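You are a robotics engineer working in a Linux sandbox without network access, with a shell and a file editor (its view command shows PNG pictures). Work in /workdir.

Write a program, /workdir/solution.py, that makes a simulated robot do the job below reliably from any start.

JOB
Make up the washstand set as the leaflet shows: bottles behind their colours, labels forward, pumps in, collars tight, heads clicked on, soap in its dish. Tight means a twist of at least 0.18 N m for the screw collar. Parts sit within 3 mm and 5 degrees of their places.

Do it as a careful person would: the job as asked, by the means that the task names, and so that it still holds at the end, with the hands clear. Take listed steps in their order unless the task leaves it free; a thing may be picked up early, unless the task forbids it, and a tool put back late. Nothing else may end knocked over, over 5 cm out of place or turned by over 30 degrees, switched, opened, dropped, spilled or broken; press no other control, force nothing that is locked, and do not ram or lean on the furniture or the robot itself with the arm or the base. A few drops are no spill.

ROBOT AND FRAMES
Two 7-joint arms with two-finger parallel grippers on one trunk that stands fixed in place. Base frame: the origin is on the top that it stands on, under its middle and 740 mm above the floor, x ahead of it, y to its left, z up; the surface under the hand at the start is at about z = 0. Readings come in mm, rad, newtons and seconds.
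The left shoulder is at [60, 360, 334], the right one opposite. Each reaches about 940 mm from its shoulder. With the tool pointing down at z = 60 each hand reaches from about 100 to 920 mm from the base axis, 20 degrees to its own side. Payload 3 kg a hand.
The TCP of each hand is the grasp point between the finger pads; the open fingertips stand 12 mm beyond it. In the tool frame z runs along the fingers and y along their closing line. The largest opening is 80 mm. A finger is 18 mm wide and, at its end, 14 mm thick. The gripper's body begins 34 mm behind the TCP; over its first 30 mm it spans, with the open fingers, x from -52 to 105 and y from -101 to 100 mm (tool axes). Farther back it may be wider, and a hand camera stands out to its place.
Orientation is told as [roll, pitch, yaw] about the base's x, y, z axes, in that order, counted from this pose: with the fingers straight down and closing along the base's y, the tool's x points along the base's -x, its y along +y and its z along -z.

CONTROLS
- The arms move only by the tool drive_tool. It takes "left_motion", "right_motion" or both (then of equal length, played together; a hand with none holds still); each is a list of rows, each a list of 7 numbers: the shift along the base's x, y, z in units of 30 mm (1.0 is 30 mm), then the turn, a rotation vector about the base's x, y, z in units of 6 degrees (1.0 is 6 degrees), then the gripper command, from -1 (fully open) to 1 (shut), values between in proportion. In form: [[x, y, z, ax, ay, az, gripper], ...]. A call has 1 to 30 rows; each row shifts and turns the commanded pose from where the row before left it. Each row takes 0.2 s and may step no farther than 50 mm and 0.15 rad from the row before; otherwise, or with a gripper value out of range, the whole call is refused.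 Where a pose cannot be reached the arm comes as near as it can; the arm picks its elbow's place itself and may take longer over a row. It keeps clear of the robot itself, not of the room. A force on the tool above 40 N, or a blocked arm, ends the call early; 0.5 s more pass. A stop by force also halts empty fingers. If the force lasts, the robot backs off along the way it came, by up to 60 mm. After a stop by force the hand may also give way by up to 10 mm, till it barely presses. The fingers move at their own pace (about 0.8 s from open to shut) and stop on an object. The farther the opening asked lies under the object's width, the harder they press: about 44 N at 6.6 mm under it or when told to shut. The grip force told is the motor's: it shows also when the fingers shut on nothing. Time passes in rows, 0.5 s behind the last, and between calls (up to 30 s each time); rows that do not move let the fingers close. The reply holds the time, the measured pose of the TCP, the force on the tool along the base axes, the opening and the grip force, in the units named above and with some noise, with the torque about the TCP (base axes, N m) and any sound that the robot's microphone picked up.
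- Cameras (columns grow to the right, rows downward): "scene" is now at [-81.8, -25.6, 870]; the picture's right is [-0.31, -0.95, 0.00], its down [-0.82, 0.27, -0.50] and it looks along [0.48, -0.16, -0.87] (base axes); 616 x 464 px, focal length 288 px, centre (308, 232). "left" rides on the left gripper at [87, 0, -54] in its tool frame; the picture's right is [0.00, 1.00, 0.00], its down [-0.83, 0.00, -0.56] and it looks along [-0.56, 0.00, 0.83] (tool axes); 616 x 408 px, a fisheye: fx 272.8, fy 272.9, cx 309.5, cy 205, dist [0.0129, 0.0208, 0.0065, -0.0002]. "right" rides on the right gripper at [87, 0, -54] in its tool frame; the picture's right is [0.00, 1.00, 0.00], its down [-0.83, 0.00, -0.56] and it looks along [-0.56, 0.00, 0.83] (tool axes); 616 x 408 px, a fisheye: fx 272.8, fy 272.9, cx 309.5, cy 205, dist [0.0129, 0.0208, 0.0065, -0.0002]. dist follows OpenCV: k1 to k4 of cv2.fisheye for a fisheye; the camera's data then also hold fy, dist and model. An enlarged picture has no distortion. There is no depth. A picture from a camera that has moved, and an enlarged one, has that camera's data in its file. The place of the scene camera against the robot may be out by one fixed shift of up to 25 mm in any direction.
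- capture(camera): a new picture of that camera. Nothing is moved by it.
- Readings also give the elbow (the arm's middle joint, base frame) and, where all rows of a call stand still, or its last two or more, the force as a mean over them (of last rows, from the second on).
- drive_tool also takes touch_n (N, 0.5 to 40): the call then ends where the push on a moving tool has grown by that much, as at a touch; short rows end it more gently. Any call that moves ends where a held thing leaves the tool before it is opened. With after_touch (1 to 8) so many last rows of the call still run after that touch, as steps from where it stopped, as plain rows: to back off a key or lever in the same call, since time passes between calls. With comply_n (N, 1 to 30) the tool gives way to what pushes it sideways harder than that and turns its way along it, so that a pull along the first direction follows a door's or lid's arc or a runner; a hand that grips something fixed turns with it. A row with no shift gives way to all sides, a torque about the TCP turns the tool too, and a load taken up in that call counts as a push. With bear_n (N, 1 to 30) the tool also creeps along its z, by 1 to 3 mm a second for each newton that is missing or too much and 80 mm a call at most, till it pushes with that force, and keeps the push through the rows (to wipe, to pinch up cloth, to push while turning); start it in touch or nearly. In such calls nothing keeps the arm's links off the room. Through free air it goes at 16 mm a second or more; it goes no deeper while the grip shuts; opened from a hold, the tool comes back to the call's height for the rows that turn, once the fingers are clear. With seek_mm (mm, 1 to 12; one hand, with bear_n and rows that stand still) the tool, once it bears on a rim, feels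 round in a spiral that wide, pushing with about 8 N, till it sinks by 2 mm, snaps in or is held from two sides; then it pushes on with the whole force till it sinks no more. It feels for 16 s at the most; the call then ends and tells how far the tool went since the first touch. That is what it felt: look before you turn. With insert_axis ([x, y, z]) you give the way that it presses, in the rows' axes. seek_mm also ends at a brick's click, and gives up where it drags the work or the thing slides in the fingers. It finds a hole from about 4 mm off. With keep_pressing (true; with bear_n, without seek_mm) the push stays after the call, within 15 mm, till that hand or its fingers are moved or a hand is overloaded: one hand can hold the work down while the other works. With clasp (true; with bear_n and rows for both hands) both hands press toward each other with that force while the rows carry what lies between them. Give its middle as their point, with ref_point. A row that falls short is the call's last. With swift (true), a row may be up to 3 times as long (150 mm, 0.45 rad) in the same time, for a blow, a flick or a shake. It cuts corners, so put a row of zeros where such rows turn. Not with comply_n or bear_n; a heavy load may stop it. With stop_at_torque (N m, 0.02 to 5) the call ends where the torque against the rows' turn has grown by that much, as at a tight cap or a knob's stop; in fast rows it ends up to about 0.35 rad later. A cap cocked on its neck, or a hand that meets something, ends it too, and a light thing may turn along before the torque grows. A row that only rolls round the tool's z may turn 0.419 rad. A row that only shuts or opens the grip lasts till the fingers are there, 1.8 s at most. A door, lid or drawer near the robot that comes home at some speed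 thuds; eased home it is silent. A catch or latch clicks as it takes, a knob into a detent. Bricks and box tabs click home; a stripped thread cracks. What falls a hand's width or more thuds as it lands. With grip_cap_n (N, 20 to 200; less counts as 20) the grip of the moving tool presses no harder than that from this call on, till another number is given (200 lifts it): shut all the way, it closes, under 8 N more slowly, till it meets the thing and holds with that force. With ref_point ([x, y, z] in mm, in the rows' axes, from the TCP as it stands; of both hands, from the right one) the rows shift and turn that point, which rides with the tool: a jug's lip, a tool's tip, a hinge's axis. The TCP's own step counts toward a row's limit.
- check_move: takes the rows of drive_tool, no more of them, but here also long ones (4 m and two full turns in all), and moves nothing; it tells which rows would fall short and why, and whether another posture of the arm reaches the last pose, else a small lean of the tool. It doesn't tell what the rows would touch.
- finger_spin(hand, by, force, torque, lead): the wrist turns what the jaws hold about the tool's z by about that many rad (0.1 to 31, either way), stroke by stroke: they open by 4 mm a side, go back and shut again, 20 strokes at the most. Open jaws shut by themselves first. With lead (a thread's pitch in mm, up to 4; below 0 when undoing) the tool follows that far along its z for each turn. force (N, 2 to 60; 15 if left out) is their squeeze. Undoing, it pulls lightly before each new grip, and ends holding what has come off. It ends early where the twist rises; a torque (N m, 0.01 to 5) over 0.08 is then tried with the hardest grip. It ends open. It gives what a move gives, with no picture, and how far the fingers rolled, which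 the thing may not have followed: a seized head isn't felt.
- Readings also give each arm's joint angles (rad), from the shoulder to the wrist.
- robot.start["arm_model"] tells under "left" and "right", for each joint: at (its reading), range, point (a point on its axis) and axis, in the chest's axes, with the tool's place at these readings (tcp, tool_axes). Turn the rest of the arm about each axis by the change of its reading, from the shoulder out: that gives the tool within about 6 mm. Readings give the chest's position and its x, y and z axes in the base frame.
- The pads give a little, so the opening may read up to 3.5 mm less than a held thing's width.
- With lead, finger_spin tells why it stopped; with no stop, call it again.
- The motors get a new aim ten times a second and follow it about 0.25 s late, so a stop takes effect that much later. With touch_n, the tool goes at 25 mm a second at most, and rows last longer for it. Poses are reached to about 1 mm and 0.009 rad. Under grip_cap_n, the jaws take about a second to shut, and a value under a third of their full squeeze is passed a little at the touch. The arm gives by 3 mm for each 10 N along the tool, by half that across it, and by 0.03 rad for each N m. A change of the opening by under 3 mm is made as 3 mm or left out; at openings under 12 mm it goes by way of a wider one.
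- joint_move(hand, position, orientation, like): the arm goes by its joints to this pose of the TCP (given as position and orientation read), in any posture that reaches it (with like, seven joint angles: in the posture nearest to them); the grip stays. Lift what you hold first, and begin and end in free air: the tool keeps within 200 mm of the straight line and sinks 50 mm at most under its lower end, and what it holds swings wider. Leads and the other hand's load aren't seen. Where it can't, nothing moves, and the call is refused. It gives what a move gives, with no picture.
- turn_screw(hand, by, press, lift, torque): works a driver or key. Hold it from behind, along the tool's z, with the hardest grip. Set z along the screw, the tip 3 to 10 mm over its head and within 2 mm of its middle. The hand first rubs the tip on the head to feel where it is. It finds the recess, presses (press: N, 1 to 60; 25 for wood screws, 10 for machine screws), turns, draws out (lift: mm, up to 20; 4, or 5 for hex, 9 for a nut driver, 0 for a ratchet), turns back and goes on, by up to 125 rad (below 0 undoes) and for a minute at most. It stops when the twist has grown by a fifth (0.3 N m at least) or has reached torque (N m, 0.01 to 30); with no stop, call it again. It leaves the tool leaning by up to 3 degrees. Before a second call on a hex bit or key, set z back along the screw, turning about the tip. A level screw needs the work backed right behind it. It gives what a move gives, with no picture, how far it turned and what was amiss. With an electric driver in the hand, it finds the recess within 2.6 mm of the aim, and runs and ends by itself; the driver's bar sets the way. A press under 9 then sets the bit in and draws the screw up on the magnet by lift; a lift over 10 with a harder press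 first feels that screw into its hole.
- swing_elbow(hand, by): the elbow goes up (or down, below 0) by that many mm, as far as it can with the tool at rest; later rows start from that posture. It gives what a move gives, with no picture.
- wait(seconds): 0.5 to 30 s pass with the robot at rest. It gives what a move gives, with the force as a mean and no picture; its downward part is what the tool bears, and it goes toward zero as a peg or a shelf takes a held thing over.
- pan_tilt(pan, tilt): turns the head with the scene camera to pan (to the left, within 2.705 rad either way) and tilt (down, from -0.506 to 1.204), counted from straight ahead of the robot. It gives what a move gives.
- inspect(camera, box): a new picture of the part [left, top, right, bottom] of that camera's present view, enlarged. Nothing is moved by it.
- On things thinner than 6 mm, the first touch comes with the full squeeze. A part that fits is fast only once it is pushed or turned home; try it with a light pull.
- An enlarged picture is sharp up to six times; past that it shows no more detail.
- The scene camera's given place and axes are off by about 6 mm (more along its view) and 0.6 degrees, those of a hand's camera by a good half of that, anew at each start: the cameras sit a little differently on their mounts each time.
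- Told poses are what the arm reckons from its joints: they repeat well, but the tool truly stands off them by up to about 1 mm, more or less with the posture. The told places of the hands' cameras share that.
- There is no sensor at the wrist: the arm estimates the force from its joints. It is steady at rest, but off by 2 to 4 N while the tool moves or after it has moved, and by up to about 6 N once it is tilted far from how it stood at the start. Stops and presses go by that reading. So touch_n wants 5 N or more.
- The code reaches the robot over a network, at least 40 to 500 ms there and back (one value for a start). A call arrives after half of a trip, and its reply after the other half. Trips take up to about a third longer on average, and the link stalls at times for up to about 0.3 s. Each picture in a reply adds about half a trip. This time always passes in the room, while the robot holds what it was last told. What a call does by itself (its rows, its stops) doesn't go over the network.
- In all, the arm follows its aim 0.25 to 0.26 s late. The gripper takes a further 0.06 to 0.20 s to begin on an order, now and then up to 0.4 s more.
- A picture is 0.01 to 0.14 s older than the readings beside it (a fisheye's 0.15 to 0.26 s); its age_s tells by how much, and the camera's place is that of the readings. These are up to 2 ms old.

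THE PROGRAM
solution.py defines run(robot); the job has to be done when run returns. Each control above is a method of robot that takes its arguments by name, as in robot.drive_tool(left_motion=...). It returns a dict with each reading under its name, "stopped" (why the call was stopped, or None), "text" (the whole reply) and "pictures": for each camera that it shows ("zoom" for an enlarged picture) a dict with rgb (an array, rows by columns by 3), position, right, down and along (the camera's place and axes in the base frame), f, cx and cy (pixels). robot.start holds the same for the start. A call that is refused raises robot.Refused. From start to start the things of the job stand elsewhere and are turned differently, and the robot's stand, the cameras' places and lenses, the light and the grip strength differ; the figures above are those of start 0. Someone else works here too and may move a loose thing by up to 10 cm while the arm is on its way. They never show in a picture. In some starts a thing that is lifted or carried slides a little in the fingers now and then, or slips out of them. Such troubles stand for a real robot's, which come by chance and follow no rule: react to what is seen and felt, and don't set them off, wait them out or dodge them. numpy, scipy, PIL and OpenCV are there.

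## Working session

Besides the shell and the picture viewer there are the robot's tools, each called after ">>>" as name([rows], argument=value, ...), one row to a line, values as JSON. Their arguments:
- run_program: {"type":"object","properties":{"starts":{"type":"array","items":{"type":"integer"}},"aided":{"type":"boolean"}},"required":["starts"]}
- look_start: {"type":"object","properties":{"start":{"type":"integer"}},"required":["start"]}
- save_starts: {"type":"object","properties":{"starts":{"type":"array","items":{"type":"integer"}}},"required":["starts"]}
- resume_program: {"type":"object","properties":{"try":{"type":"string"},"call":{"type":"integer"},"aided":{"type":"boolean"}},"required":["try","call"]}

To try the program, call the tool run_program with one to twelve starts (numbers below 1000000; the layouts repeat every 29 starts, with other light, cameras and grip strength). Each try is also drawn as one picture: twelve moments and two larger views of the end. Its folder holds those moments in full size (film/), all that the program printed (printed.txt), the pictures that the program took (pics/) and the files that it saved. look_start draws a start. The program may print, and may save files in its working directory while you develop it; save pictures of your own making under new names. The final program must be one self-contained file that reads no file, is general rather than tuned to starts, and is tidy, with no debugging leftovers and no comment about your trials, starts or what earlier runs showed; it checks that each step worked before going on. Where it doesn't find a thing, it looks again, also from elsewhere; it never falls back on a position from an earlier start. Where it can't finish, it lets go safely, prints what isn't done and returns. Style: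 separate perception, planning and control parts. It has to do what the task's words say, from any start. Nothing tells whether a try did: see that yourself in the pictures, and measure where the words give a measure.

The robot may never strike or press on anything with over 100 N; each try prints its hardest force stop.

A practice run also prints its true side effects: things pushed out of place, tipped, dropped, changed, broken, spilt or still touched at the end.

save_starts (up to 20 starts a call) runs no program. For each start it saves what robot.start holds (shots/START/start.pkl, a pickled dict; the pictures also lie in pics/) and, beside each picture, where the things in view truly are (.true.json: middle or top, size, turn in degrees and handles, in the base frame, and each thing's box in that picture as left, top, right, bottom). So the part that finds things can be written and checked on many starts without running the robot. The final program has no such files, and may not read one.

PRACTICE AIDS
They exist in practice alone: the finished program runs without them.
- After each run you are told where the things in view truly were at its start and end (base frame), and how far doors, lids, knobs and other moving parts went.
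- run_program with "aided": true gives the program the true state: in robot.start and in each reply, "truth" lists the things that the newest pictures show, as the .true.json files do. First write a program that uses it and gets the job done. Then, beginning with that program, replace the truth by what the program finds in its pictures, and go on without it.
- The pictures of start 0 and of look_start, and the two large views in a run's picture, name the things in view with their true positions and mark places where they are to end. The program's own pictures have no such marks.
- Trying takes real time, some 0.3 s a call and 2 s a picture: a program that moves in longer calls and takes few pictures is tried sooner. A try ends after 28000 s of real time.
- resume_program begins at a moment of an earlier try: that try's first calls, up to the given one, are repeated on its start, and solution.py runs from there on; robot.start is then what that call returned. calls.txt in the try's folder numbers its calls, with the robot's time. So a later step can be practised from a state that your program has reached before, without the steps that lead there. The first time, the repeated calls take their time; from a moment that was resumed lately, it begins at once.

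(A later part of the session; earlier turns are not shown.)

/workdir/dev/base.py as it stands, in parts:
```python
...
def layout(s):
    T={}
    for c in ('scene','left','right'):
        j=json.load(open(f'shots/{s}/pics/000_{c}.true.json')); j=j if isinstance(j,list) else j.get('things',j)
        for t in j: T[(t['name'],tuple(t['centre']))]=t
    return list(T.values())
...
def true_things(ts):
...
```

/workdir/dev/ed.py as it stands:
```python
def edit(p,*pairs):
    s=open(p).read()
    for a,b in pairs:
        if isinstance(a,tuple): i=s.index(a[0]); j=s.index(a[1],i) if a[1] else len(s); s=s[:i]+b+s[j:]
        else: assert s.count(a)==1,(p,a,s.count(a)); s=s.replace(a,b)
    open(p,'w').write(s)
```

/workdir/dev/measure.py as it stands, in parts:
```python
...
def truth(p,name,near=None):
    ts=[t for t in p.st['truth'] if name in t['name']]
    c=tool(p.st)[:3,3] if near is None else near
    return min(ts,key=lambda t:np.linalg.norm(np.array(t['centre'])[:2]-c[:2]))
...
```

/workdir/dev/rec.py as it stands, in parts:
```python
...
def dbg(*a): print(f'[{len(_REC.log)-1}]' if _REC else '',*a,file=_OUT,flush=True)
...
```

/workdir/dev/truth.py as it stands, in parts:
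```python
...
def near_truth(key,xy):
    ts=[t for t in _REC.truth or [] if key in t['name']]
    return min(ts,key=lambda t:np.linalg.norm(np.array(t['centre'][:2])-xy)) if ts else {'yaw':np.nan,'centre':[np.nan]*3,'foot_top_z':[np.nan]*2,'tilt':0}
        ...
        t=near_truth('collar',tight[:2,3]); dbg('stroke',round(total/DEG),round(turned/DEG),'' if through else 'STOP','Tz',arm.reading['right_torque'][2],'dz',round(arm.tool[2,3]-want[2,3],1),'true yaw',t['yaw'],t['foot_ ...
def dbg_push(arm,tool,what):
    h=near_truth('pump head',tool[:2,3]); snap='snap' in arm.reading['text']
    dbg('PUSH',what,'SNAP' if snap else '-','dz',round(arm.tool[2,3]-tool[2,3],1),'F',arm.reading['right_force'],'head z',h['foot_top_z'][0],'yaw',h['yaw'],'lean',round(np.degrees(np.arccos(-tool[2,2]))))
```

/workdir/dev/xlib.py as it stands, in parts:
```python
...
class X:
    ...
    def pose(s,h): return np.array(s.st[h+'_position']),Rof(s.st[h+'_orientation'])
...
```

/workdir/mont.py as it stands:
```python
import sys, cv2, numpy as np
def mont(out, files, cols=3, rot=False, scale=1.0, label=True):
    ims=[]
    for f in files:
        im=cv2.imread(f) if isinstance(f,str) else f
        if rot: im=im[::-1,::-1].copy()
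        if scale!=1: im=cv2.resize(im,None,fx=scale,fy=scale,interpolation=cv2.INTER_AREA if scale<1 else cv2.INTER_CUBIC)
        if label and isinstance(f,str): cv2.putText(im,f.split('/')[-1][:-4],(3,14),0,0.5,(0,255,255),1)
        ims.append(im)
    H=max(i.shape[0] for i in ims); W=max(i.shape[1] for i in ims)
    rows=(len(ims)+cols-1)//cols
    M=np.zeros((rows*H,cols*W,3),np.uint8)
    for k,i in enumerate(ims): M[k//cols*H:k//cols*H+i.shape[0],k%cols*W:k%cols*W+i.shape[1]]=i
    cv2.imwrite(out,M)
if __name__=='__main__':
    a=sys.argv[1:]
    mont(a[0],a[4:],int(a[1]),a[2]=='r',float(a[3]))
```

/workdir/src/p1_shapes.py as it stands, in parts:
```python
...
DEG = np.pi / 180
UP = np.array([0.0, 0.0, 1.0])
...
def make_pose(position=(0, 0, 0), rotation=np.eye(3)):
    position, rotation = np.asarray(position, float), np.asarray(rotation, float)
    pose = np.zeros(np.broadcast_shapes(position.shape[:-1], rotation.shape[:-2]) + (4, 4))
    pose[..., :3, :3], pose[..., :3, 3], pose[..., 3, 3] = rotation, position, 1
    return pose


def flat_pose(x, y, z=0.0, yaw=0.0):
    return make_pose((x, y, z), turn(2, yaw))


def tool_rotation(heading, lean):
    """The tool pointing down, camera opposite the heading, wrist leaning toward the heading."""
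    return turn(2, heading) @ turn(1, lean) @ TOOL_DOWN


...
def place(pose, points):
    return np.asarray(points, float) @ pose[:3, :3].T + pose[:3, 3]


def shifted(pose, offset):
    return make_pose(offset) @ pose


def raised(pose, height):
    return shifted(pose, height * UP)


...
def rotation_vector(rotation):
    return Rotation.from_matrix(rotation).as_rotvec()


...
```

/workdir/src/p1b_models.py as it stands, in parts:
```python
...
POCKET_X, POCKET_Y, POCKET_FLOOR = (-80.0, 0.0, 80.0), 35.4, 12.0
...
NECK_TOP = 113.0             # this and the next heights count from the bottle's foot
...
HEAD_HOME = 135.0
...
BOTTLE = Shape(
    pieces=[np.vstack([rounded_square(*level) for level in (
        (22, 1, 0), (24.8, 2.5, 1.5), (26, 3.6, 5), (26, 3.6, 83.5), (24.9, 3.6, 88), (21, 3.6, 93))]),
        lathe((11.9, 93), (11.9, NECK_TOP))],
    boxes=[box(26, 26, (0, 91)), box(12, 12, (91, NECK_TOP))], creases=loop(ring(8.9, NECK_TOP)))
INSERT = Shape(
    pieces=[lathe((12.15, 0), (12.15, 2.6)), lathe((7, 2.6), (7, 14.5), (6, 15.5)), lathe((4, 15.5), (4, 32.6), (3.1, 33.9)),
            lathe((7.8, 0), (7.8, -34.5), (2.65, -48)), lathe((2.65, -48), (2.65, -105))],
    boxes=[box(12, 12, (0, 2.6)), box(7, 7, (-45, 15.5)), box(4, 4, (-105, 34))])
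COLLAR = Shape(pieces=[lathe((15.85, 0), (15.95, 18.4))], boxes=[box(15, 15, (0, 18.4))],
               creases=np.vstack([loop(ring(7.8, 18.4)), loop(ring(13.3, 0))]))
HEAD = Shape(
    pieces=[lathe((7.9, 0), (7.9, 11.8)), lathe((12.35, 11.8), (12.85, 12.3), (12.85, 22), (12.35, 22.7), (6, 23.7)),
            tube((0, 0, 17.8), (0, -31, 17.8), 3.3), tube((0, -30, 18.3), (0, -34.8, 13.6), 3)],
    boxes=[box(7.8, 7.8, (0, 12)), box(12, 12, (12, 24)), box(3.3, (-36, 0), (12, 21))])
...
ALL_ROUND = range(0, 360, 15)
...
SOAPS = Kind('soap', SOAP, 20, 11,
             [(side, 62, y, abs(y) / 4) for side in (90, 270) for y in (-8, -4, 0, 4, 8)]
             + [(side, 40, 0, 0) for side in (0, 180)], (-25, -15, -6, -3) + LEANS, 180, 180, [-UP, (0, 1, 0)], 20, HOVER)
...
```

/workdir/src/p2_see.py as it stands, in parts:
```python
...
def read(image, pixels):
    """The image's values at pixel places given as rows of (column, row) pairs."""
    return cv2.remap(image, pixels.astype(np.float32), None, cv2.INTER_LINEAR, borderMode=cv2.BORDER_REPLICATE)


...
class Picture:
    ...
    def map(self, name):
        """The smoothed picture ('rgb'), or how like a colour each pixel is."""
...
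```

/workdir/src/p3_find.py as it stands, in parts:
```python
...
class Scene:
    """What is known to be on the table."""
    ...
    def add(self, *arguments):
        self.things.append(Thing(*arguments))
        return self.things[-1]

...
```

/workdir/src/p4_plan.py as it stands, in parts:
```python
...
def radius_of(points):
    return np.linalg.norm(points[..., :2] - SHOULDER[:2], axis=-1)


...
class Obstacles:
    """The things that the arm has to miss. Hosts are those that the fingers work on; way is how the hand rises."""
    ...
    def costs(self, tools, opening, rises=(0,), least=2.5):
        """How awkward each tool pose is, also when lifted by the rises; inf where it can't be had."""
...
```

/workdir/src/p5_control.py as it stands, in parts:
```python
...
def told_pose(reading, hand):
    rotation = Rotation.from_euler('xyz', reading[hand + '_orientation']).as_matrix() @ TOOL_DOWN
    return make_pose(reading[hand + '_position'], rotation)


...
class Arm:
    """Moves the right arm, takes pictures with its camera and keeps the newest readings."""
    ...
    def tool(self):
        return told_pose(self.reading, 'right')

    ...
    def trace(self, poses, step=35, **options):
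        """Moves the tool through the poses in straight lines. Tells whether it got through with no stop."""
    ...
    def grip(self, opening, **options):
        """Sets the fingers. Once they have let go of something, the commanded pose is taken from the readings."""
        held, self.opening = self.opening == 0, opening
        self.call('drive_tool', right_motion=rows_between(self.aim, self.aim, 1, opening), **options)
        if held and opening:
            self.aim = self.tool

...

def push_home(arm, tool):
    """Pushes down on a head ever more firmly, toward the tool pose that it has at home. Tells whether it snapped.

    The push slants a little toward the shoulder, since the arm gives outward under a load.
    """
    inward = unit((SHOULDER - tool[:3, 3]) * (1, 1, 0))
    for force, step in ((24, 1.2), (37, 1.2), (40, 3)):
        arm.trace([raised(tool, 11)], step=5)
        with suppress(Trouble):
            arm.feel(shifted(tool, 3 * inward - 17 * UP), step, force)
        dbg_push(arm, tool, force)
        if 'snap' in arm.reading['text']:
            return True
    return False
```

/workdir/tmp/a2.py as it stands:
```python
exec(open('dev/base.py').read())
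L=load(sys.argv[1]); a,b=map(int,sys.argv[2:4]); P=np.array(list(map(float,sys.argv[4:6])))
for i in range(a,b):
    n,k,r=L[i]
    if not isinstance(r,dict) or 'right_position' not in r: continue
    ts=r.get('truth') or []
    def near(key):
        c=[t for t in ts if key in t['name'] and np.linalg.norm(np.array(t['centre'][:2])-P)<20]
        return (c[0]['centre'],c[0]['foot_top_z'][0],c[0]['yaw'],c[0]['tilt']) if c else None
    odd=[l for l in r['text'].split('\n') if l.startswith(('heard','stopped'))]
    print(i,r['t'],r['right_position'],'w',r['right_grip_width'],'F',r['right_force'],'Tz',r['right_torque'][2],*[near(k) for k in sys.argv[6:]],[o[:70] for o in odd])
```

```bash
cd /workdir; for r in runs/021_start0 runs/021_start6 runs/016_start0 runs/016_start6; do echo $r; grep -h "stroke" $r/dbg.txt | cut -c1-100; done
```

```text
runs/021_start0
[195] strokes of 120 lean 0
[228] stroke 910 70 STOP Tz -0.12 dz 0.5 true yaw 52.0 112.0
[232] stroke 940 13 STOP Tz -0.01 dz 0.1 true yaw 49.0 112.0
[256] strokes of 120 lean 0
[269] stroke 270 9 STOP Tz -0.08 dz -0.3 true yaw 158.0 117.0
[273] stroke 306 36 STOP Tz 0.08 dz -0.0 true yaw 121.0 117.0
[309] stroke 750 30 STOP Tz -0.06 dz -0.6 true yaw -147.0 112.0
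[313] stroke 780 4 STOP Tz 0.12 dz 0.0 true yaw -150.0 112.0
[336] strokes of 120 lean 0
[369] stroke 919 79 STOP Tz -0.01 dz 0.3 true yaw 161.0 112.0
[373] stroke 949 25 STOP Tz -0.12 dz -0.1 true yaw 156.0 112.0
runs/021_start6
[228] strokes of 120 lean 0
[245] stroke 403 43 STOP Tz 0.32 dz 0.5 true yaw 133.0 116.0
[269] stroke 951 4 STOP Tz -0.02 dz -1.1 true yaw -18.0 112.0
[273] stroke 981 9 STOP Tz 0.15 dz 0.2 true yaw -22.0 112.0
[296] strokes of 120 lean 0
[325] stroke 810 90 STOP Tz 0.19 dz -0.5 true yaw -140.0 113.0
[333] stroke 907 59 STOP Tz 0.26 dz 0.2 true yaw 123.0 112.0
[337] stroke 937 4 STOP Tz 0.07 dz -0.3 true yaw 119.0 112.0
[361] strokes of 120 lean 0
[395] stroke 913 73 STOP Tz 0.18 dz -0.1 true yaw 122.0 112.0
[399] stroke 943 17 STOP Tz 0.21 dz -0.2 true yaw 119.0 112.0
runs/016_start0
[230] strokes of 120 lean 0
[263] stroke 915 76 STOP Tz -0.15 dz -0.2 true yaw -90.0 112.0
[267] stroke 945 18 STOP Tz -0.15 dz 0.8 true yaw -92.0 112.0
[291] strokes of 120 lean 0
[324] stroke 923 83 STOP Tz 0.08 dz -0.4 true yaw 128.0 112.0
[328] stroke 953 5 STOP Tz -0.08 dz -0.1 true yaw 125.0 112.0
[350] strokes of 120 lean 0
[383] stroke 909 69 STOP Tz -0.01 dz -0.6 true yaw 131.0 112.0
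[387] stroke 939 6 STOP Tz 0.1 dz -0.3 true yaw 127.0 112.0
runs/016_start6
[228] strokes of 120 lean 0
[261] stroke 960 119 STOP Tz 0.44 dz -0.3 true yaw -30.0 112.0
[265] stroke 990 2 STOP Tz 0.19 dz 0.2 true yaw -31.0 112.0
[287] strokes of 120 lean 0
[328] stroke 1159 79 STOP Tz 0.17 dz 0.1 true yaw 145.0 112.0
[332] stroke 1189 6 STOP Tz 0.17 dz -0.3 true yaw 140.0 112.0
[356] strokes of 120 lean 0
[389] stroke 917 77 STOP Tz -0.08 dz 0.6 true yaw 121.0 112.0
[393] stroke 947 6 STOP Tz 0.26 dz 0.0 true yaw 118.0 112.0
```

```bash
cd /workdir; cat > tmp/a3.py <<'E'
exec(open('dev/base.py').read())
for s in range(20):
    th=true_things(layout(s)); cad=[t for t in th if t.name=='caddy']
    if not cad: print(s,'no caddy'); continue
    cad=cad[0]; sc=Scene(); sc.things=[t for t in th if not t.kind or t.kind is SOAPS]; sc.foot=[t for t in th if t.name=='arm foot'][0]
    stacks=[]
    for x in POCKET_X:
        b=cad.pose@flat_pose(x,POCKET_Y,POCKET_FLOOR)
        stacks.append([sc.add('b',BOTTLE,b),sc.add('i',INSERT,raised(b,NECK_TOP)),sc.add('c',COLLAR,raised(b,100)),sc.add('h',HEAD,raised(b,141))])
    st=min(stacks,key=lambda st:radius_of(st[0].pose[:3,3])); top=place(st[0].pose,(0,0,HEAD_HOME+23.7)); out=[]
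    for lean in (0,4,8,12,18,24,30):
        tools=np.array([make_pose(top-tool_rotation(h*DEG,lean*DEG)@(-8*np.sign(lean),0,12),tool_rotation(h*DEG,lean*DEG)) for h in ALL_ROUND])
        c=Obstacles(sc,hosts=st).costs(tools,0,(-4,30)); out.append(f'{lean}:{c.min():.1f}({np.isfinite(c).sum()})')
    print(s,round(radius_of(top)),*out)
E
python3 tmp/a3.py
```

```text
0 297 0:2.2(24) 4:1.7(24) 8:0.9(22) 12:0.9(20) 18:1.0(20) 24:1.1(22) 30:1.3(22)
1 285 0:3.6(24) 4:2.5(22) 8:1.4(19) 12:0.9(16) 18:1.0(18) 24:1.1(20) 30:1.3(20)
2 271 0:7.8(21) 4:4.2(18) 8:2.3(14) 12:1.3(13) 18:1.0(16) 24:1.1(18) 30:1.3(20)
3 224 0:inf(0) 4:inf(0) 8:inf(0) 12:inf(0) 18:4.2(5) 24:1.3(11) 30:1.2(10)
4 327 0:0.8(24) 4:0.9(24) 8:0.9(24) 12:0.9(24) 18:1.0(24) 24:1.1(24) 30:1.4(24)
5 285 0:3.7(24) 4:2.6(21) 8:1.5(18) 12:0.9(16) 18:0.9(17) 24:1.0(19) 30:1.2(22)
6 429 0:0.8(24) 4:0.9(24) 8:0.9(24) 12:0.9(24) 18:1.0(24) 24:1.1(24) 30:1.0(24)
7 273 0:7.5(22) 4:4.1(19) 8:2.2(14) 12:1.2(14) 18:1.0(17) 24:1.1(19) 30:1.3(21)
8 288 0:3.2(24) 4:2.3(22) 8:1.4(20) 12:0.9(16) 18:0.9(18) 24:1.0(20) 30:1.2(21)
9 326 0:0.8(24) 4:0.9(24) 8:0.9(24) 12:0.9(24) 18:1.0(24) 24:1.1(24) 30:1.3(24)
10 359 0:0.8(24) 4:0.9(24) 8:0.9(24) 12:0.9(24) 18:1.0(24) 24:1.1(24) 30:1.4(24)
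11 322 0:0.8(24) 4:0.9(24) 8:0.9(24) 12:0.9(24) 18:1.0(24) 24:1.1(24) 30:1.3(24)
12 216 0:inf(0) 4:inf(0) 8:inf(0) 12:inf(0) 18:14.1(1) 24:2.3(8) 30:1.2(10)
13 265 0:inf(0) 4:6.6(11) 8:3.1(11) 12:1.8(13) 18:0.9(15) 24:1.0(18) 30:1.2(19)
14 287 0:3.4(24) 4:2.4(22) 8:1.4(20) 12:0.9(16) 18:1.0(18) 24:1.1(21) 30:1.1(22)
15 210 0:inf(0) 4:inf(0) 8:inf(0) 12:inf(0) 18:inf(0) 24:3.4(6) 30:1.3(8)
16 364 0:0.8(24) 4:0.9(24) 8:0.9(24) 12:0.9(24) 18:1.0(24) 24:1.1(24) 30:1.3(24)
17 327 0:0.8(24) 4:0.9(24) 8:0.9(24) 12:0.9(24) 18:1.0(24) 24:1.0(24) 30:1.1(24)
18 330 0:0.8(24) 4:0.9(24) 8:0.9(24) 12:0.9(24) 18:0.9(24) 24:1.0(24) 30:1.1(24)
19 285 0:3.6(24) 4:2.5(22) 8:1.5(19) 12:0.9(16) 18:1.0(18) 24:1.2(20) 30:1.2(20)
```

```bash
cd /workdir; for r in runs/014_* runs/015_*; do echo $r; f=$r/dbg.txt; [ -f $f ] || f=$r/printed.txt; grep -h -i "push\|click" $f | cut -c1-130 | head -8; done; grep -n "def click" -A42 src_v1/p6_job.py | cut -c1-170
```

```text
runs/014_start0
runs/014_start12
runs/014_start13
runs/014_start15
runs/014_start3
runs/014_start7
runs/015_start1
runs/015_start2
runs/015_start3
runs/015_start4
[379] PUSH before - dz 10.8 F [0.5, 0.9, 0.5] head z 150.0 yaw 178.0 rel -151.0
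[380] PUSH touch 18 SNAP dz 1.3 F [2.7, 0.8, 0.8] head z 146.0 yaw 178.0 rel -151.0
[406] PUSH before - dz 11.2 F [1.0, -0.2, 0.8] head z 151.0 yaw 177.0 rel 51.0
[407] PUSH touch 18 SNAP dz 1.6 F [0.7, -0.7, 1.8] head z 147.0 yaw 177.0 rel 51.0
[432] PUSH before - dz 10.8 F [1.3, -1.3, 0.1] head z 150.0 yaw 178.0 rel 5.0
[433] PUSH touch 18 - dz 5.5 F [1.1, -0.4, 1.6] head z 151.0 yaw 178.0 rel 5.0
[434] PUSH touch 30 SNAP dz 1.2 F [1.3, -0.6, 2.9] head z 146.0 yaw 178.0 rel 5.0
runs/015_start5
runs/015_start6
runs/015_start7
runs/015_start8
329:    def click(self, pocket):
330-        """Pushes a head home with the shut fingertips."""
331-        arm, stack = self.arm, self.stacks[pocket]
332-        head = stack[3]
333-        goal = flat_pose(*head.pose[:2, 3], POCKET_FLOOR + HEAD_HOME, yaw_of(self.caddy.pose))
334-        tool = plan_push(self.scene.things, stack, place(goal, 23.7 * UP))
335-        self.travel(raised(tool, 30))
336-        arm.grip(0, grip_cap_n=20)
337-        arm.feel(raised(tool, 11), step=5)
338-        dbg_push(self, head, tool)
339-        arm.glide(raised(tool, 30), step=6)
340-        arm.grip(60)
341-        self.check(head, goal)
342-
343-    def make_up(self):
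344-        self.stacks = {}
345-        self.explore()
346-        pockets = sorted(range(3), key=lambda k: radius_of(place(self.caddy.pose, (POCKET_X[k], POCKET_Y, 0))))
347-        for kind, finish in ((BOTTLES, None), (INSERTS, None), (COLLARS, self.tighten), (HEADS, self.click)):
348-            for pocket in pockets:
349-                self.install(kind, pocket)
350-                if finish:
351-                    finish(pocket)
352-        self.install(SOAPS, None)
353-        self.look_at(self.caddy.corners + 60 * UP, 40, 330, lowest=250)
354-
355-
356-def run(robot):
357-    park_left_arm(robot)
358-    Washstand(robot).make_up()
```

```bash
cd /workdir; python3 tmp/a2.py runs/021_start13 508 530 335 -340 "pump head" bottle | cut -c1-250;  python3 tmp/a2.py runs/021_start12 519 537 283 -318 "pump head" bottle | cut -c1-250
```

```text
508 948.3 [305.9, -532.4, 225.0] w 24.7 F [0.8, -0.2, 0.0] Tz -0.15 None ([324.0, -341.0, 69.0], 12.0, 91.0, 0) []
509 950.9 [327.2, -337.3, 195.5] w 24.7 F [0.9, -0.7, -0.2] Tz 0.03 ([339.0, -337.0, 188.0], 176.0, 92.0, 0) ([324.0, -341.0, 69.0], 12.0, 91.0, 0) []
511 952.3 [323.4, -339.7, 194.1] w 24.7 F [1.3, -0.3, 0.4] Tz -0.02 ([335.0, -340.0, 187.0], 174.0, 91.0, 1) ([324.0, -341.0, 69.0], 12.0, 91.0, 0) []
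513 953.8 [322.0, -340.2, 194.0] w 24.7 F [-0.1, -0.8, 0.2] Tz 0.05 ([334.0, -340.0, 187.0], 174.0, 91.0, 1) ([324.0, -341.0, 69.0], 12.0, 91.0, 0) []
514 956.6 [323.5, -339.8, 173.1] w 24.7 F [1.2, 0.4, 0.8] Tz 0.17 ([335.0, -340.0, 166.0], 153.0, 91.0, 1) ([324.0, -340.0, 69.0], 12.0, 91.0, 0) ['stopped in row 11 (right hand): the force on the tool changed by as mu']
515 958.1 [323.3, -339.6, 173.1] w 24.7 F [0.6, -0.5, -0.3] Tz 0.06 ([335.0, -340.0, 166.0], 153.0, 91.0, 1) ([324.0, -340.0, 69.0], 12.0, 91.0, 0) ['stopped in row 4 (right hand): the force on the tool changed by as muc']
516 959.1 [322.6, -340.4, 173.0] w 35.8 F [1.5, -0.9, -0.8] Tz 0.02 ([335.0, -340.0, 166.0], 153.0, 91.0, 1) ([324.0, -341.0, 69.0], 12.0, 91.0, 0) []
517 961.1 [322.1, -339.8, 227.9] w 35.8 F [0.5, 0.0, -1.8] Tz -0.01 ([335.0, -340.0, 166.0], 153.0, 91.0, 1) ([324.0, -341.0, 69.0], 12.0, 91.0, 0) []
519 963.3 [317.3, -341.3, 214.2] w 35.8 F [2.4, -1.0, 0.3] Tz -0.04 ([335.0, -340.0, 166.0], 153.0, 91.0, 1) ([324.0, -341.0, 69.0], 12.0, 91.0, 0) []
520 965.2 [317.3, -341.4, 214.2] w 0.0 F [2.5, -0.9, 0.6] Tz -0.04 ([335.0, -340.0, 166.0], 153.0, 91.0, 1) ([324.0, -341.0, 69.0], 12.0, 91.0, 0) []
521 967.0 [317.2, -341.2, 195.7] w 0.0 F [1.8, -2.0, 0.8] Tz -0.11 ([335.0, -340.0, 166.0], 153.0, 91.0, 1) ([324.0, -341.0, 69.0], 12.0, 91.0, 0) []
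522 970.5 [318.6, -341.4, 190.7] w 0.0 F [1.9, -1.2, 3.7] Tz 0.0 ([336.0, -340.0, 164.0], 148.0, 91.0, 8) ([323.0, -341.0, 69.0], 12.0, 91.0, 0) ['stopped in row 14 (right hand): the force on the tool changed by as mu']
523 971.5 [315.6, -341.8, 195.0] w 0.0 F [1.1, -1.3, -1.0] Tz -0.08 ([336.0, -340.0, 164.0], 148.0, 91.0, 8) ([324.0, -341.0, 69.0], 12.0, 91.0, 0) []
524 975.3 [316.2, -341.9, 191.3] w 0.0 F [1.7, -0.9, 0.5] Tz -0.21 ([337.0, -340.0, 164.0], 148.0, 91.0, 8) ([324.0, -341.0, 69.0], 12.0, 91.0, 0) ['stopped in row 16 (right hand): the force on the tool changed by as mu']
525 976.3 [315.5, -341.7, 195.1] w 0.0 F [0.4, -0.9, -0.8] Tz -0.12 ([337.0, -340.0, 164.0], 148.0, 90.0, 8) ([324.0, -341.0, 69.0], 12.0, 91.0, 0) []
526 978.4 [317.9, -341.2, 190.9] w 0.0 F [0.4, -0.2, 0.7] Tz 0.06 ([337.0, -340.0, 163.0], 148.0, 91.0, 8) ([324.0, -341.0, 69.0], 12.0, 91.0, 0) ['stopped in row 8 (right hand): the force on the tool passed its limit ']
527 980.3 [317.5, -341.4, 220.7] w 0.0 F [0.6, -0.9, -1.2] Tz 0.15 ([337.0, -340.0, 163.0], 148.0, 90.0, 8) ([324.0, -341.0, 69.0], 12.0, 91.0, 0) []
528 981.7 [317.6, -341.4, 220.6] w 59.8 F [0.5, -1.0, -1.2] Tz 0.15 ([337.0, -340.0, 163.0], 148.0, 90.0, 8) ([324.0, -341.0, 69.0], 12.0, 91.0, 0) []
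519 1045.4 [288.9, -316.0, 195.4] w 24.8 F [1.8, 0.4, -1.7] Tz -0.03 ([299.0, -319.0, 188.0], 176.0, 73.0, 0) ([272.0, -316.0, 69.0], 12.0, 71.0, 0) []
521 1047.2 [273.7, -315.3, 194.0] w 24.6 F [0.8, 2.4, 0.7] Tz 0.05 ([284.0, -319.0, 187.0], 175.0, 73.0, 1) ([272.0, -316.0, 69.0], 12.0, 71.0, 0) []
522 1050.1 [274.2, -315.4, 172.6] w 24.6 F [1.7, 2.3, -0.3] Tz 0.15 ([285.0, -319.0, 166.0], 153.0, 73.0, 1) ([273.0, -316.0, 69.0], 12.0, 72.0, 0) ['stopped in row 11 (right hand): the force on the tool changed by as mu']
523 1051.8 [274.0, -315.3, 172.6] w 24.6 F [2.1, 2.6, -0.8] Tz 0.08 ([284.0, -319.0, 166.0], 153.0, 73.0, 1) ([273.0, -316.0, 69.0], 12.0, 72.0, 0) ['stopped in row 5 (right hand): the force on the tool changed by as muc']
524 1053.0 [274.0, -315.3, 172.6] w 35.6 F [2.2, 2.6, -1.8] Tz 0.07 ([284.0, -318.0, 166.0], 153.0, 73.0, 1) ([272.0, -316.0, 69.0], 12.0, 72.0, 0) []
525 1055.2 [273.5, -315.6, 227.8] w 35.6 F [-0.6, 2.4, 0.4] Tz -0.04 ([284.0, -318.0, 166.0], 153.0, 73.0, 1) ([272.0, -316.0, 69.0], 12.0, 72.0, 0) []
527 1056.8 [270.9, -315.2, 215.2] w 35.6 F [0.2, 3.0, -1.1] Tz 0.11 ([284.0, -318.0, 166.0], 153.0, 73.0, 1) ([272.0, -316.0, 69.0], 12.0, 72.0, 0) []
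528 1059.2 [271.0, -315.2, 215.2] w 0.0 F [0.4, 3.0, -1.3] Tz 0.11 ([284.0, -318.0, 166.0], 153.0, 73.0, 1) ([272.0, -316.0, 69.0], 12.0, 72.0, 0) []
529 1061.0 [271.1, -315.1, 196.7] w 0.0 F [0.5, 1.7, -1.2] Tz 0.03 ([284.0, -318.0, 166.0], 153.0, 73.0, 1) ([272.0, -316.0, 69.0], 12.0, 72.0, 0) []
530 1064.1 [272.2, -315.2, 192.2] w 0.0 F [1.4, 1.2, 0.3] Tz -0.05 ([285.0, -319.0, 164.0], 149.0, 73.0, 7) ([272.0, -316.0, 69.0], 12.0, 72.0, 0) ['stopped in row 12 (right hand): the force on the tool changed by as mu']
531 1065.2 [269.0, -314.4, 195.6] w 0.0 F [0.8, 2.0, -1.4] Tz -0.06 ([285.0, -318.0, 164.0], 148.0, 73.0, 7) ([272.0, -316.0, 69.0], 12.0, 72.0, 0) []
532 1068.7 [270.4, -314.5, 192.4] w 0.0 F [0.5, 2.6, 3.7] Tz 0.03 ([286.0, -319.0, 163.0], 147.0, 73.0, 8) ([273.0, -316.0, 69.0], 12.0, 72.0, 0) ['stopped in row 14 (right hand): the force on the tool changed by as mu']
533 1069.9 [269.3, -315.3, 195.6] w 0.0 F [0.2, 1.5, -2.0] Tz -0.01 ([286.0, -318.0, 163.0], 147.0, 73.0, 8) ([273.0, -316.0, 69.0], 12.0, 72.0, 0) []
534 1072.0 [271.1, -315.1, 192.2] w 0.0 F [0.7, 1.8, 0.1] Tz 0.02 ([286.0, -318.0, 163.0], 147.0, 73.0, 8) ([273.0, -316.0, 68.0], 12.0, 72.0, 0) ['stopped in row 7 (right hand): the force on the tool passed its limit ']
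535 1074.0 [270.4, -315.1, 222.1] w 0.0 F [0.3, 2.6, -1.3] Tz 0.02 ([286.0, -318.0, 163.0], 147.0, 73.0, 8) ([273.0, -316.0, 69.0], 12.0, 72.0, 0) []
536 1075.5 [270.5, -315.1, 222.0] w 59.8 F [0.2, 2.6, -1.3] Tz 0.02 ([286.0, -318.0, 163.0], 147.0, 73.0, 8) ([273.0, -316.0, 69.0], 12.0, 72.0, 0) []
```

```bash
cd /workdir; cat dev/build.py; cat dev/rec.py; grep -n "PUSH\|== head\|touch at" runs/021_start6/dbg.txt | sed -n '9,22p' | cut -c1-120; python3 tmp/a2.py runs/021_start6 414 432 446 -116 "pump head" | cut -c1-180
```

```text
"""build.py [final | extra files...]: joins the parts into solution.py"""
import sys,glob,re
parts=sorted(glob.glob('src/p*.py'),key=lambda f:f.split('/')[1].split('_')[0])
text=''.join(open(f).read() for f in parts)
if sys.argv[1:]==['final']:
    text=''.join(l for l in text.splitlines(True) if not l.lstrip().startswith("dbg"))
else:
    text+=''.join('\n\n'+open(f).read() for f in sys.argv[1:])+open('dev/rec.py').read()
compile(text,'solution.py','exec'); open('solution.py','w').write(text); print(len(text.splitlines()),'lines')


# ---- development recorder (not part of the final program) ----
import pickle as _pickle, time as _time, traceback as _tb
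class _Recorder:
    def __init__(s, robot):
        s._r=robot; s.start=robot.start; s.Refused=robot.Refused; s.log=[('start',{},s._pack(robot.start))]; s.truth=robot.start.get('truth'); s.seen={}
    def _pack(s,r):
        r=dict(r)
        if r.get('pictures'): r['pictures']={k:{**v,'rgb':cv2.imencode('.png',v['rgb'],[cv2.IMWRITE_PNG_COMPRESSION,1])[1].tobytes()} for k,v in r['pictures'].items()}
        return r
    def __getattr__(s,name):
        def f(**k):
            try: r=getattr(s._r,name)(**k)
            except s.Refused as e:
                s.log.append((name,k,str(e))); globals().get("QUIET") or dbg('REFUSED',name,e); raise
            s.log.append((name,k,s._pack(r)))
            if r.get('truth'): s.truth=r['truth']
            odd=[l for l in r['text'].split('\n') if not l.startswith(('t:','left_','right_','chest','head pan','left joints','right joints','taken','stops so far')) and 'times; it has an f' not in l and 'changed by as much as was asked' not in l and 'torque grew by' not in l and l.strip()]
            if odd and name!="check_move" and not globals().get("QUIET"): dbg(name+':',' | '.join(odd)[:400])
            return r
        return f
_REC=None
def dbg(*a): print(f'[{len(_REC.log)-1}]' if _REC else '',*a,file=_OUT,flush=True)
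_OUT=open('dbg.txt','w')
_run=run
def run(robot):
    global _REC
    np.set_printoptions(precision=2,suppress=True,linewidth=200)
    _REC=_Recorder(robot); t0=_time.process_time()
    try: _run(_REC)
    except Exception as e: _tb.print_exc(file=_OUT); _OUT.flush(); print('EXC',repr(e)[:150])
    finally:
        _pickle.dump(_REC.log,open('log.pkl','wb')); print('calls',len(_REC.log)-1,'pictures',sum(l[0] in('capture','inspect') for l in _REC.log),'cpu',round(_time.process_time()-t0))
101:[358] touch at -1.5
107:[402] == head cost 4.1 lean 0 t 894.6  
112:[419] touch at 6.9
114:[427] PUSH 24 - dz 5.6 F [0.5, 0.2, 0.8] head z 152.0 yaw -33.0 lean 0
115:[429] PUSH 37 - dz 3.9 F [1.0, 0.7, 1.6] head z 151.0 yaw -33.0 lean 0
117:[431] PUSH 40 SNAP dz 0.2 F [-0.4, -0.1, 5.9] head z 147.0 yaw -33.0 lean 0
119:[434] == head cost 4.7 lean 0 t 958.8  
124:[452] touch at 4.9
127:[460] PUSH 24 SNAP dz -0.7 F [0.5, 1.3, 5.0] head z 146.0 yaw -33.0 lean 0
129:[463] == head cost 3.1 lean 0 t 1017.8  
135:[481] touch at 11.3
136:[483] touch at 11.3
137:[485] touch at 7.1
140:[493] PUSH 24 SNAP dz -0.6 F [1.1, 0.8, 3.6] head z 146.0 yaw -33.0 lean 0
414 917.9 [478.2, -184.2, 226.0] w 24.6 F [0.7, 0.2, 1.2] Tz 0.0 None []
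415 920.4 [309.1, -31.1, 225.2] w 24.6 F [1.8, 0.8, 1.3] Tz 0.16 None []
416 921.4 [309.4, -31.1, 196.0] w 24.6 F [0.6, 0.1, 2.0] Tz 0.2 None []
418 923.0 [318.1, -17.8, 195.8] w 24.6 F [-0.2, 0.0, 0.7] Tz 0.19 None []
419 925.8 [318.9, -17.2, 174.7] w 24.6 F [0.3, 0.1, 1.2] Tz 0.25 None ['stopped in row 11 (right hand): the force on the tool changed by as mu']
420 927.7 [318.6, -16.8, 174.2] w 24.6 F [0.8, -0.1, 1.6] Tz 0.15 None ['stopped in row 6 (right hand): the force on the tool changed by as muc']
421 928.9 [318.4, -17.6, 174.2] w 35.6 F [1.0, 0.3, 0.6] Tz 0.2 None []
422 931.0 [317.9, -17.8, 229.3] w 35.6 F [1.2, 1.4, 1.2] Tz 0.04 None []
424 938.0 [318.2, -18.7, 213.1] w 35.6 F [0.5, 0.4, 1.3] Tz 0.05 None []
425 939.9 [318.2, -18.8, 212.9] w 0.0 F [0.6, 0.2, 1.3] Tz 0.06 None []
426 941.6 [318.4, -18.9, 193.4] w 0.0 F [1.4, 1.1, 2.2] Tz 0.33 None []
427 945.2 [317.5, -19.1, 188.6] w 0.0 F [0.5, 0.2, 0.8] Tz 0.11 None ['stopped in row 15 (right hand): the force on the tool changed by as mu']
428 946.5 [317.4, -19.1, 194.0] w 0.0 F [0.7, -0.5, 0.0] Tz 0.16 None []
429 951.3 [317.2, -19.4, 186.9] w 0.0 F [1.0, 0.7, 1.6] Tz 0.36 None ['stopped in row 21 (right hand): the force on the tool changed by as mu']
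430 952.6 [317.4, -19.4, 193.3] w 0.0 F [0.4, 0.6, 0.0] Tz 0.02 None []
431 955.5 [317.8, -19.2, 183.2] w 0.5 F [-0.4, -0.1, 5.9] Tz -0.08 None ['heard: snap', 'stopped in row 11 (right hand): the force on the tool passed its limit']
```

```bash
cd /workdir; cat > dev/z3.py <<'E'
def say(tag,r):
    p=np.array(r['right_position']); hs=[t for t in r.get('truth') or [] if 'pump head' in t['name']]; h=min(hs,key=lambda t:np.linalg.norm(np.array(t['centre'])-p)) if hs else None
    odd=[l[:8]+l[34:90] if l.startswith('stopped') else l for l in r['text'].split('\n') if l.startswith(('heard','stopped'))]
    print(tag,p,'w',r['right_grip_width'],r['right_grip_force'],'F',r['right_force'],h and (h['centre'],h['yaw'],h['tilt']),*odd); return 'snap' in r['text']
def run(robot):
    say('start',robot.start); still=[[0,0,0,0,0,0,1]]
    say('grip',robot.drive_tool(right_motion=still,grip_cap_n=45))
    for f,st in ((16,.04),(24,.04),(31,.04),(37,.04),(40,.1)):
        if say(f,robot.drive_tool(right_motion=[[0,0,-st,0,0,0,1]]*int(.85/st),touch_n=f)): break
    say('open',robot.drive_tool(right_motion=[[0,0,0,0,0,0,0]]))
E
python3 dev/build.py dev/z3.py
```

```text
2257 lines
```

>>> resume_program(try="runs/021_start13", call=514, aided=true)

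```text
start 13: the program ran to its end; ended at 971 s after 7 calls; force stops 1, the hardest at 43 N; side effects: none; picture: runs/022_start13/film.png
truly, at the start (base frame, mm): cement caddy middle [358.0, -259.0, 18.0], turned 91.0 degrees; yellow pump bottle middle [377.0, 66.0, 57.0], turned -62.0 degrees; pump insert middle [406.0, -467.0, 89.0], turned -73.0 degrees; green pump bottle middle [201.0, 4.0, 57.0], turned -114.0 degrees; pump insert middle [424.0, -524.0, 89.0], turned -73.0 degrees; purple pump bottle middle [324.0, -42.0, 57.0], turned 123.0 degrees; pump insert middle [441.0, -581.0, 89.0], turned -73.0 degrees; pink soap cake middle [202.0, -177.0, 12.0], turned 94.0 degrees; screw collar middle [198.0, -373.0, 9.0], turned -122.0 degrees; pump head middle [299.0, -475.0, 20.0], turned 95.0 degrees; screw collar middle [178.0, -465.0, 9.0], turned -68.0 degrees; pump head middle [298.0, -540.0, 20.0], turned -55.0 degrees; screw collar middle [206.0, -618.0, 9.0], turned -97.0 degrees; pump head middle [311.0, -599.0, 20.0], turned 95.0 degrees; washstand set leaflet middle [568.0, -103.0, 133.0], turned -84.0 degrees; pump stand middle [424.0, -524.0, 62.0], turned -73.0 degrees
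truly, at the end (base frame, mm): cement caddy middle [358.0, -259.0, 18.0], turned 91.0 degrees; yellow pump bottle middle [324.0, -341.0, 69.0], turned 91.0 degrees; pump insert middle [323.0, -260.0, 90.0], turned 14.0 degrees; green pump bottle middle [323.0, -260.0, 69.0], turned 89.0 degrees; pump insert middle [320.0, -181.0, 89.0], turned 178.0 degrees; purple pump bottle middle [321.0, -180.0, 69.0], turned 91.0 degrees; pump insert middle [323.0, -340.0, 89.0], turned -69.0 degrees; pink soap cake middle [202.0, -177.0, 12.0], turned 94.0 degrees; screw collar middle [324.0, -341.0, 121.0], turned -38.0 degrees; pump head middle [299.0, -475.0, 20.0], turned 95.0 degrees; screw collar middle [321.0, -180.0, 121.0], turned 136.0 degrees; pump head middle [336.0, -340.0, 161.0], turned 91.0 degrees; screw collar middle [323.0, -260.0, 123.0], turned -16.0 degrees; pump head middle [311.0, -599.0, 20.0], turned 95.0 degrees; pump stand middle [423.0, -524.0, 62.0], turned -73.0 degrees; peg board middle [294.0, -538.0, 8.0], turned -85.0 degrees
start [ 323.4 -339.7  173.1] w 24.7 30.4 F [1.2, 0.4, 0.8] ([335.0, -340.0, 166.0], 91.0, 1) stopped e force on the tool changed by as much as was asked; the
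grip [ 322.2 -340.1  173.3] w 24.7 30.9 F [1.6, 0.6, 0.7] ([334.0, -340.0, 166.0], 90.0, 1)
16 [ 323.1 -339.9  173.1] w 24.7 30.7 F [2.0, 0.0, 1.2] ([335.0, -340.0, 166.0], 91.0, 1) stopped  force on the tool changed by as much as was asked; the 
24 [ 323.4 -339.7  172.6] w 24.7 31.1 F [1.5, 1.5, 1.0] ([336.0, -340.0, 165.0], 91.0, 1) stopped  force on the tool changed by as much as was asked; the 
31 [ 323.1 -340.   171. ] w 24.7 31.1 F [2.4, 0.7, 2.3] ([335.0, -340.0, 163.0], 91.0, 2) stopped e force on the tool changed by as much as was asked; the
37 [ 325.3 -339.7  169.8] w 24.7 30.9 F [0.0, -1.0, 0.4] ([337.0, -340.0, 162.0], 91.0, 4) stopped e force on the tool changed by as much as was asked; the
40 [ 328.8 -339.4  169.1] w 24.5 30.8 F [0.6, 0.0, -0.6] ([340.0, -340.0, 162.0], 91.0, 5) stopped  force on the tool passed its limit at 43 N (the reading
open [ 328.7 -339.4  168.9] w 40.3 0.0 F [0.5, -0.2, -0.6] ([336.0, -340.0, 161.0], 91.0, 3)
calls 7 pictures 0 cpu 0
```

```bash
cd /workdir; python3 - <<'E'
s=open('dev/z3.py').read()
s=s[:s.index('def run')]+'''def run(robot):
    say('start',robot.start); r=robot.start; p0=np.array(r['right_position']); R0=told_pose(r,'right')[:3,:3]
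    for k in range(14):
        d=(p0-r['right_position'])*(1,1,0)*(k>0)+(0,0,-1.5); w=rotation_vector(R0@told_pose(r,'right')[:3,:3].T)
        r=robot.drive_tool(right_motion=[[*map(float,d/30),0,0,0,1],[0,0,0,0,0,0,1]])
        if say(f'{k} {d[:2]} rot {w/DEG}',r) or r['stopped']: break
    say('up',robot.drive_tool(right_motion=[[0,0,0.1,0,0,0,1]]*3))
'''
open('dev/z3.py','w').write(s)
E
python3 dev/build.py dev/z3.py
```

```text
2258 lines
```

>>> resume_program(try="runs/021_start13", call=514, aided=true)

```text
start 13: the program ran to its end; ended at 972 s after 14 calls; force stops 0; side effects: set head1 is still touched; picture: runs/023_start13/film.png
truly, at the start (base frame, mm): cement caddy middle [358.0, -259.0, 18.0], turned 91.0 degrees; yellow pump bottle middle [377.0, 66.0, 57.0], turned -62.0 degrees; pump insert middle [406.0, -467.0, 89.0], turned -73.0 degrees; green pump bottle middle [201.0, 4.0, 57.0], turned -114.0 degrees; pump insert middle [424.0, -524.0, 89.0], turned -73.0 degrees; purple pump bottle middle [324.0, -42.0, 57.0], turned 123.0 degrees; pump insert middle [441.0, -581.0, 89.0], turned -73.0 degrees; pink soap cake middle [202.0, -177.0, 12.0], turned 94.0 degrees; screw collar middle [198.0, -373.0, 9.0], turned -122.0 degrees; pump head middle [299.0, -475.0, 20.0], turned 95.0 degrees; screw collar middle [178.0, -465.0, 9.0], turned -68.0 degrees; pump head middle [298.0, -540.0, 20.0], turned -55.0 degrees; screw collar middle [206.0, -618.0, 9.0], turned -97.0 degrees; pump head middle [311.0, -599.0, 20.0], turned 95.0 degrees; washstand set leaflet middle [568.0, -103.0, 133.0], turned -84.0 degrees; pump stand middle [424.0, -524.0, 62.0], turned -73.0 degrees
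truly, at the end (base frame, mm): cement caddy middle [358.0, -259.0, 18.0], turned 91.0 degrees; yellow pump bottle middle [323.0, -341.0, 69.0], turned 91.0 degrees; pump insert middle [323.0, -260.0, 90.0], turned 14.0 degrees; green pump bottle middle [323.0, -260.0, 69.0], turned 89.0 degrees; pump insert middle [320.0, -181.0, 89.0], turned 178.0 degrees; purple pump bottle middle [321.0, -180.0, 69.0], turned 91.0 degrees; pump insert middle [322.0, -340.0, 90.0], turned -69.0 degrees; pink soap cake middle [202.0, -177.0, 12.0], turned 94.0 degrees; screw collar middle [322.0, -341.0, 121.0], turned -38.0 degrees; pump head middle [299.0, -475.0, 20.0], turned 95.0 degrees; screw collar middle [321.0, -180.0, 121.0], turned 136.0 degrees; pump head middle [332.0, -340.0, 160.0], turned 91.0 degrees; screw collar middle [323.0, -260.0, 123.0], turned -16.0 degrees; pump head middle [311.0, -599.0, 20.0], turned 95.0 degrees; pump stand middle [423.0, -524.0, 62.0], turned -73.0 degrees; peg board middle [294.0, -538.0, 8.0], turned -85.0 degrees
start [ 323.4 -339.7  173.1] w 24.7 30.4 F [1.2, 0.4, 0.8] ([335.0, -340.0, 166.0], 91.0, 1) stopped e force on the tool changed by as much as was asked; the
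0 [0. 0.] rot [0. 0. 0.] [ 323. -340.  173.] w 24.7 31.3 F [1.3, 0.4, 5.6] ([335.0, -340.0, 166.0], 91.0, 1)
1 [0.4 0.3] rot [0. 0. 0.] [ 323.6 -339.9  173. ] w 24.7 31.1 F [-0.3, 0.0, 9.3] ([336.0, -340.0, 166.0], 91.0, 1)
2 [-0.2  0.2] rot [0. 0. 0.] [ 323.6 -339.6  173. ] w 24.7 31.0 F [-0.8, -1.7, 11.9] ([336.0, -340.0, 166.0], 91.0, 1)
3 [-0.2 -0.1] rot [ 0.05  0.01 -0.02] [ 323.8 -339.7  172.9] w 24.7 30.5 F [-1.4, 0.4, 17.6] ([336.0, -340.0, 165.0], 91.0, 1)
4 [-0.4  0. ] rot [-0.02  0.11  0.  ] [ 323.7 -339.6  172.9] w 24.7 31.7 F [-0.5, -0.8, 20.1] ([336.0, -340.0, 165.0], 91.0, 1)
5 [-0.3 -0.1] rot [ 0.06  0.25 -0.04] [ 323.7 -339.5  172.3] w 24.7 31.1 F [-1.2, -1.1, 24.7] ([336.0, -340.0, 165.0], 91.0, 1)
6 [-0.3 -0.2] rot [ 0.06  0.25 -0.04] [ 323.9 -339.4  172. ] w 24.7 31.1 F [-1.4, -1.5, 26.3] ([336.0, -340.0, 164.0], 91.0, 1)
7 [-0.5 -0.3] rot [ 0.06  0.25 -0.04] [ 324.1 -339.6  171.3] w 24.7 30.5 F [0.4, 0.0, 28.5] ([336.0, -340.0, 164.0], 91.0, 1)
8 [-0.7 -0.1] rot [-0.06  0.28  0.  ] [ 324.2 -339.4  170.3] w 24.7 30.9 F [-1.3, -0.6, 33.5] ([336.0, -340.0, 163.0], 91.0, 1)
9 [-0.8 -0.3] rot [ 0.05  0.3  -0.04] [ 324.1 -339.5  170.2] w 24.7 31.0 F [1.1, 0.8, 34.4] ([336.0, -340.0, 163.0], 91.0, 0)
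10 [-0.7 -0.2] rot [ 0.    0.53 -0.04] [ 324.1 -339.5  169.8] w 24.7 31.4 F [0.3, 0.6, 36.9] ([336.0, -340.0, 163.0], 91.0, 0)
11 [-0.7 -0.2] rot [ 0.    0.53 -0.04] [ 323.8 -340.   167.9] w 24.7 30.5 F [4.0, 0.9, 33.7] ([336.0, -340.0, 161.0], 91.0, 0)
12 [-0.4  0.3] rot [-0.16  0.79  0.06] [ 323.9 -339.9  166.1] w 24.7 31.0 F [4.4, -1.8, 33.7] ([336.0, -340.0, 159.0], 91.0, 0) heard: snap
up [ 320.1 -340.1  166.5] w 24.7 30.5 F [4.6, 0.4, 10.2] ([332.0, -340.0, 160.0], 91.0, 1)
calls 14 pictures 0 cpu 0
```

```bash
cd /workdir; cat > tmp/e1.py <<'E'
exec(open('dev/ed.py').read())
s=open('src/p5_control.py').read()
s=s[:s.index('def push_home')]+'''def push_home(arm):
    """Pushes the held head down ever harder, and takes the load off again. Tells whether it snapped.

    The arm gives aside under the load, which would cock the head, so each step takes that out. Once the robot
    stops the slow push, quick ones follow along the same line.
    """
    start = deepest = arm.tool
    snapped = False
    with suppress(Trouble):
        while not snapped and start[2, 3] - deepest[2, 3] < 24:
            deepest = shifted(arm.aim, (start - arm.tool)[:3, 3] * (1, 1, 0) - 2 * UP)
            try:
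                arm.trace([deepest, deepest])
            finally:
                snapped = 'snap' in arm.reading['text']
            dbg_push(arm, start, deepest)
    for step in (3, 5):
        if not snapped:
            arm.trace([raised(start, arm.tool[2, 3] - start[2, 3])], step=4)
            with suppress(Trouble):
                arm.trace([shifted(start, 1.3 * (deepest - start)[:3, 3])], step)
            snapped = 'snap' in arm.reading['text']
            dbg_push(arm, start, deepest)
    arm.trace([raised(start, arm.tool[2, 3] - start[2, 3])], step=4)
    return snapped
'''
open('src/p5_control.py','w').write(s)
s=open('dev/truth.py').read()
s=s[:s.index('def dbg_push')]+'''def dbg_push(arm,start,deep):
    h=near_truth('pump head',start[:2,3]); snap='snap' in arm.reading['text']
    if snap or arm.reading['stopped'] or globals().get('LOUD') or start[2,3]-deep[2,3]>23: dbg('PUSH','SNAP' if snap else '-','cmd',(deep-start)[:3,3],'moved',(arm.tool-start)[:3,3],'F',arm.reading['right_force'],'head z',h['centre'][2],'tilt',h['tilt'],'lean',round(np.degrees(np.arccos(-start[2,2]))))
'''
open('dev/truth.py','w').write(s)
s=open('dev/z3.py').read()
s=s[:s.index('def run')]+'''LOUD=1
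def run(robot):
    global _OUT
    import sys; _OUT=sys.stdout
    robot.start={**robot.start,'pictures':{'right':{}}}; arm=Arm(robot,None); arm.opening=0
    say('start',robot.start); print(push_home(arm)); say('eased',arm.reading); arm.grip(36); say('open',arm.reading)
'''
open('dev/z3.py','w').write(s)
E
python3 tmp/e1.py; python3 dev/build.py dev/truth.py dev/z3.py
```

```text
2297 lines
```

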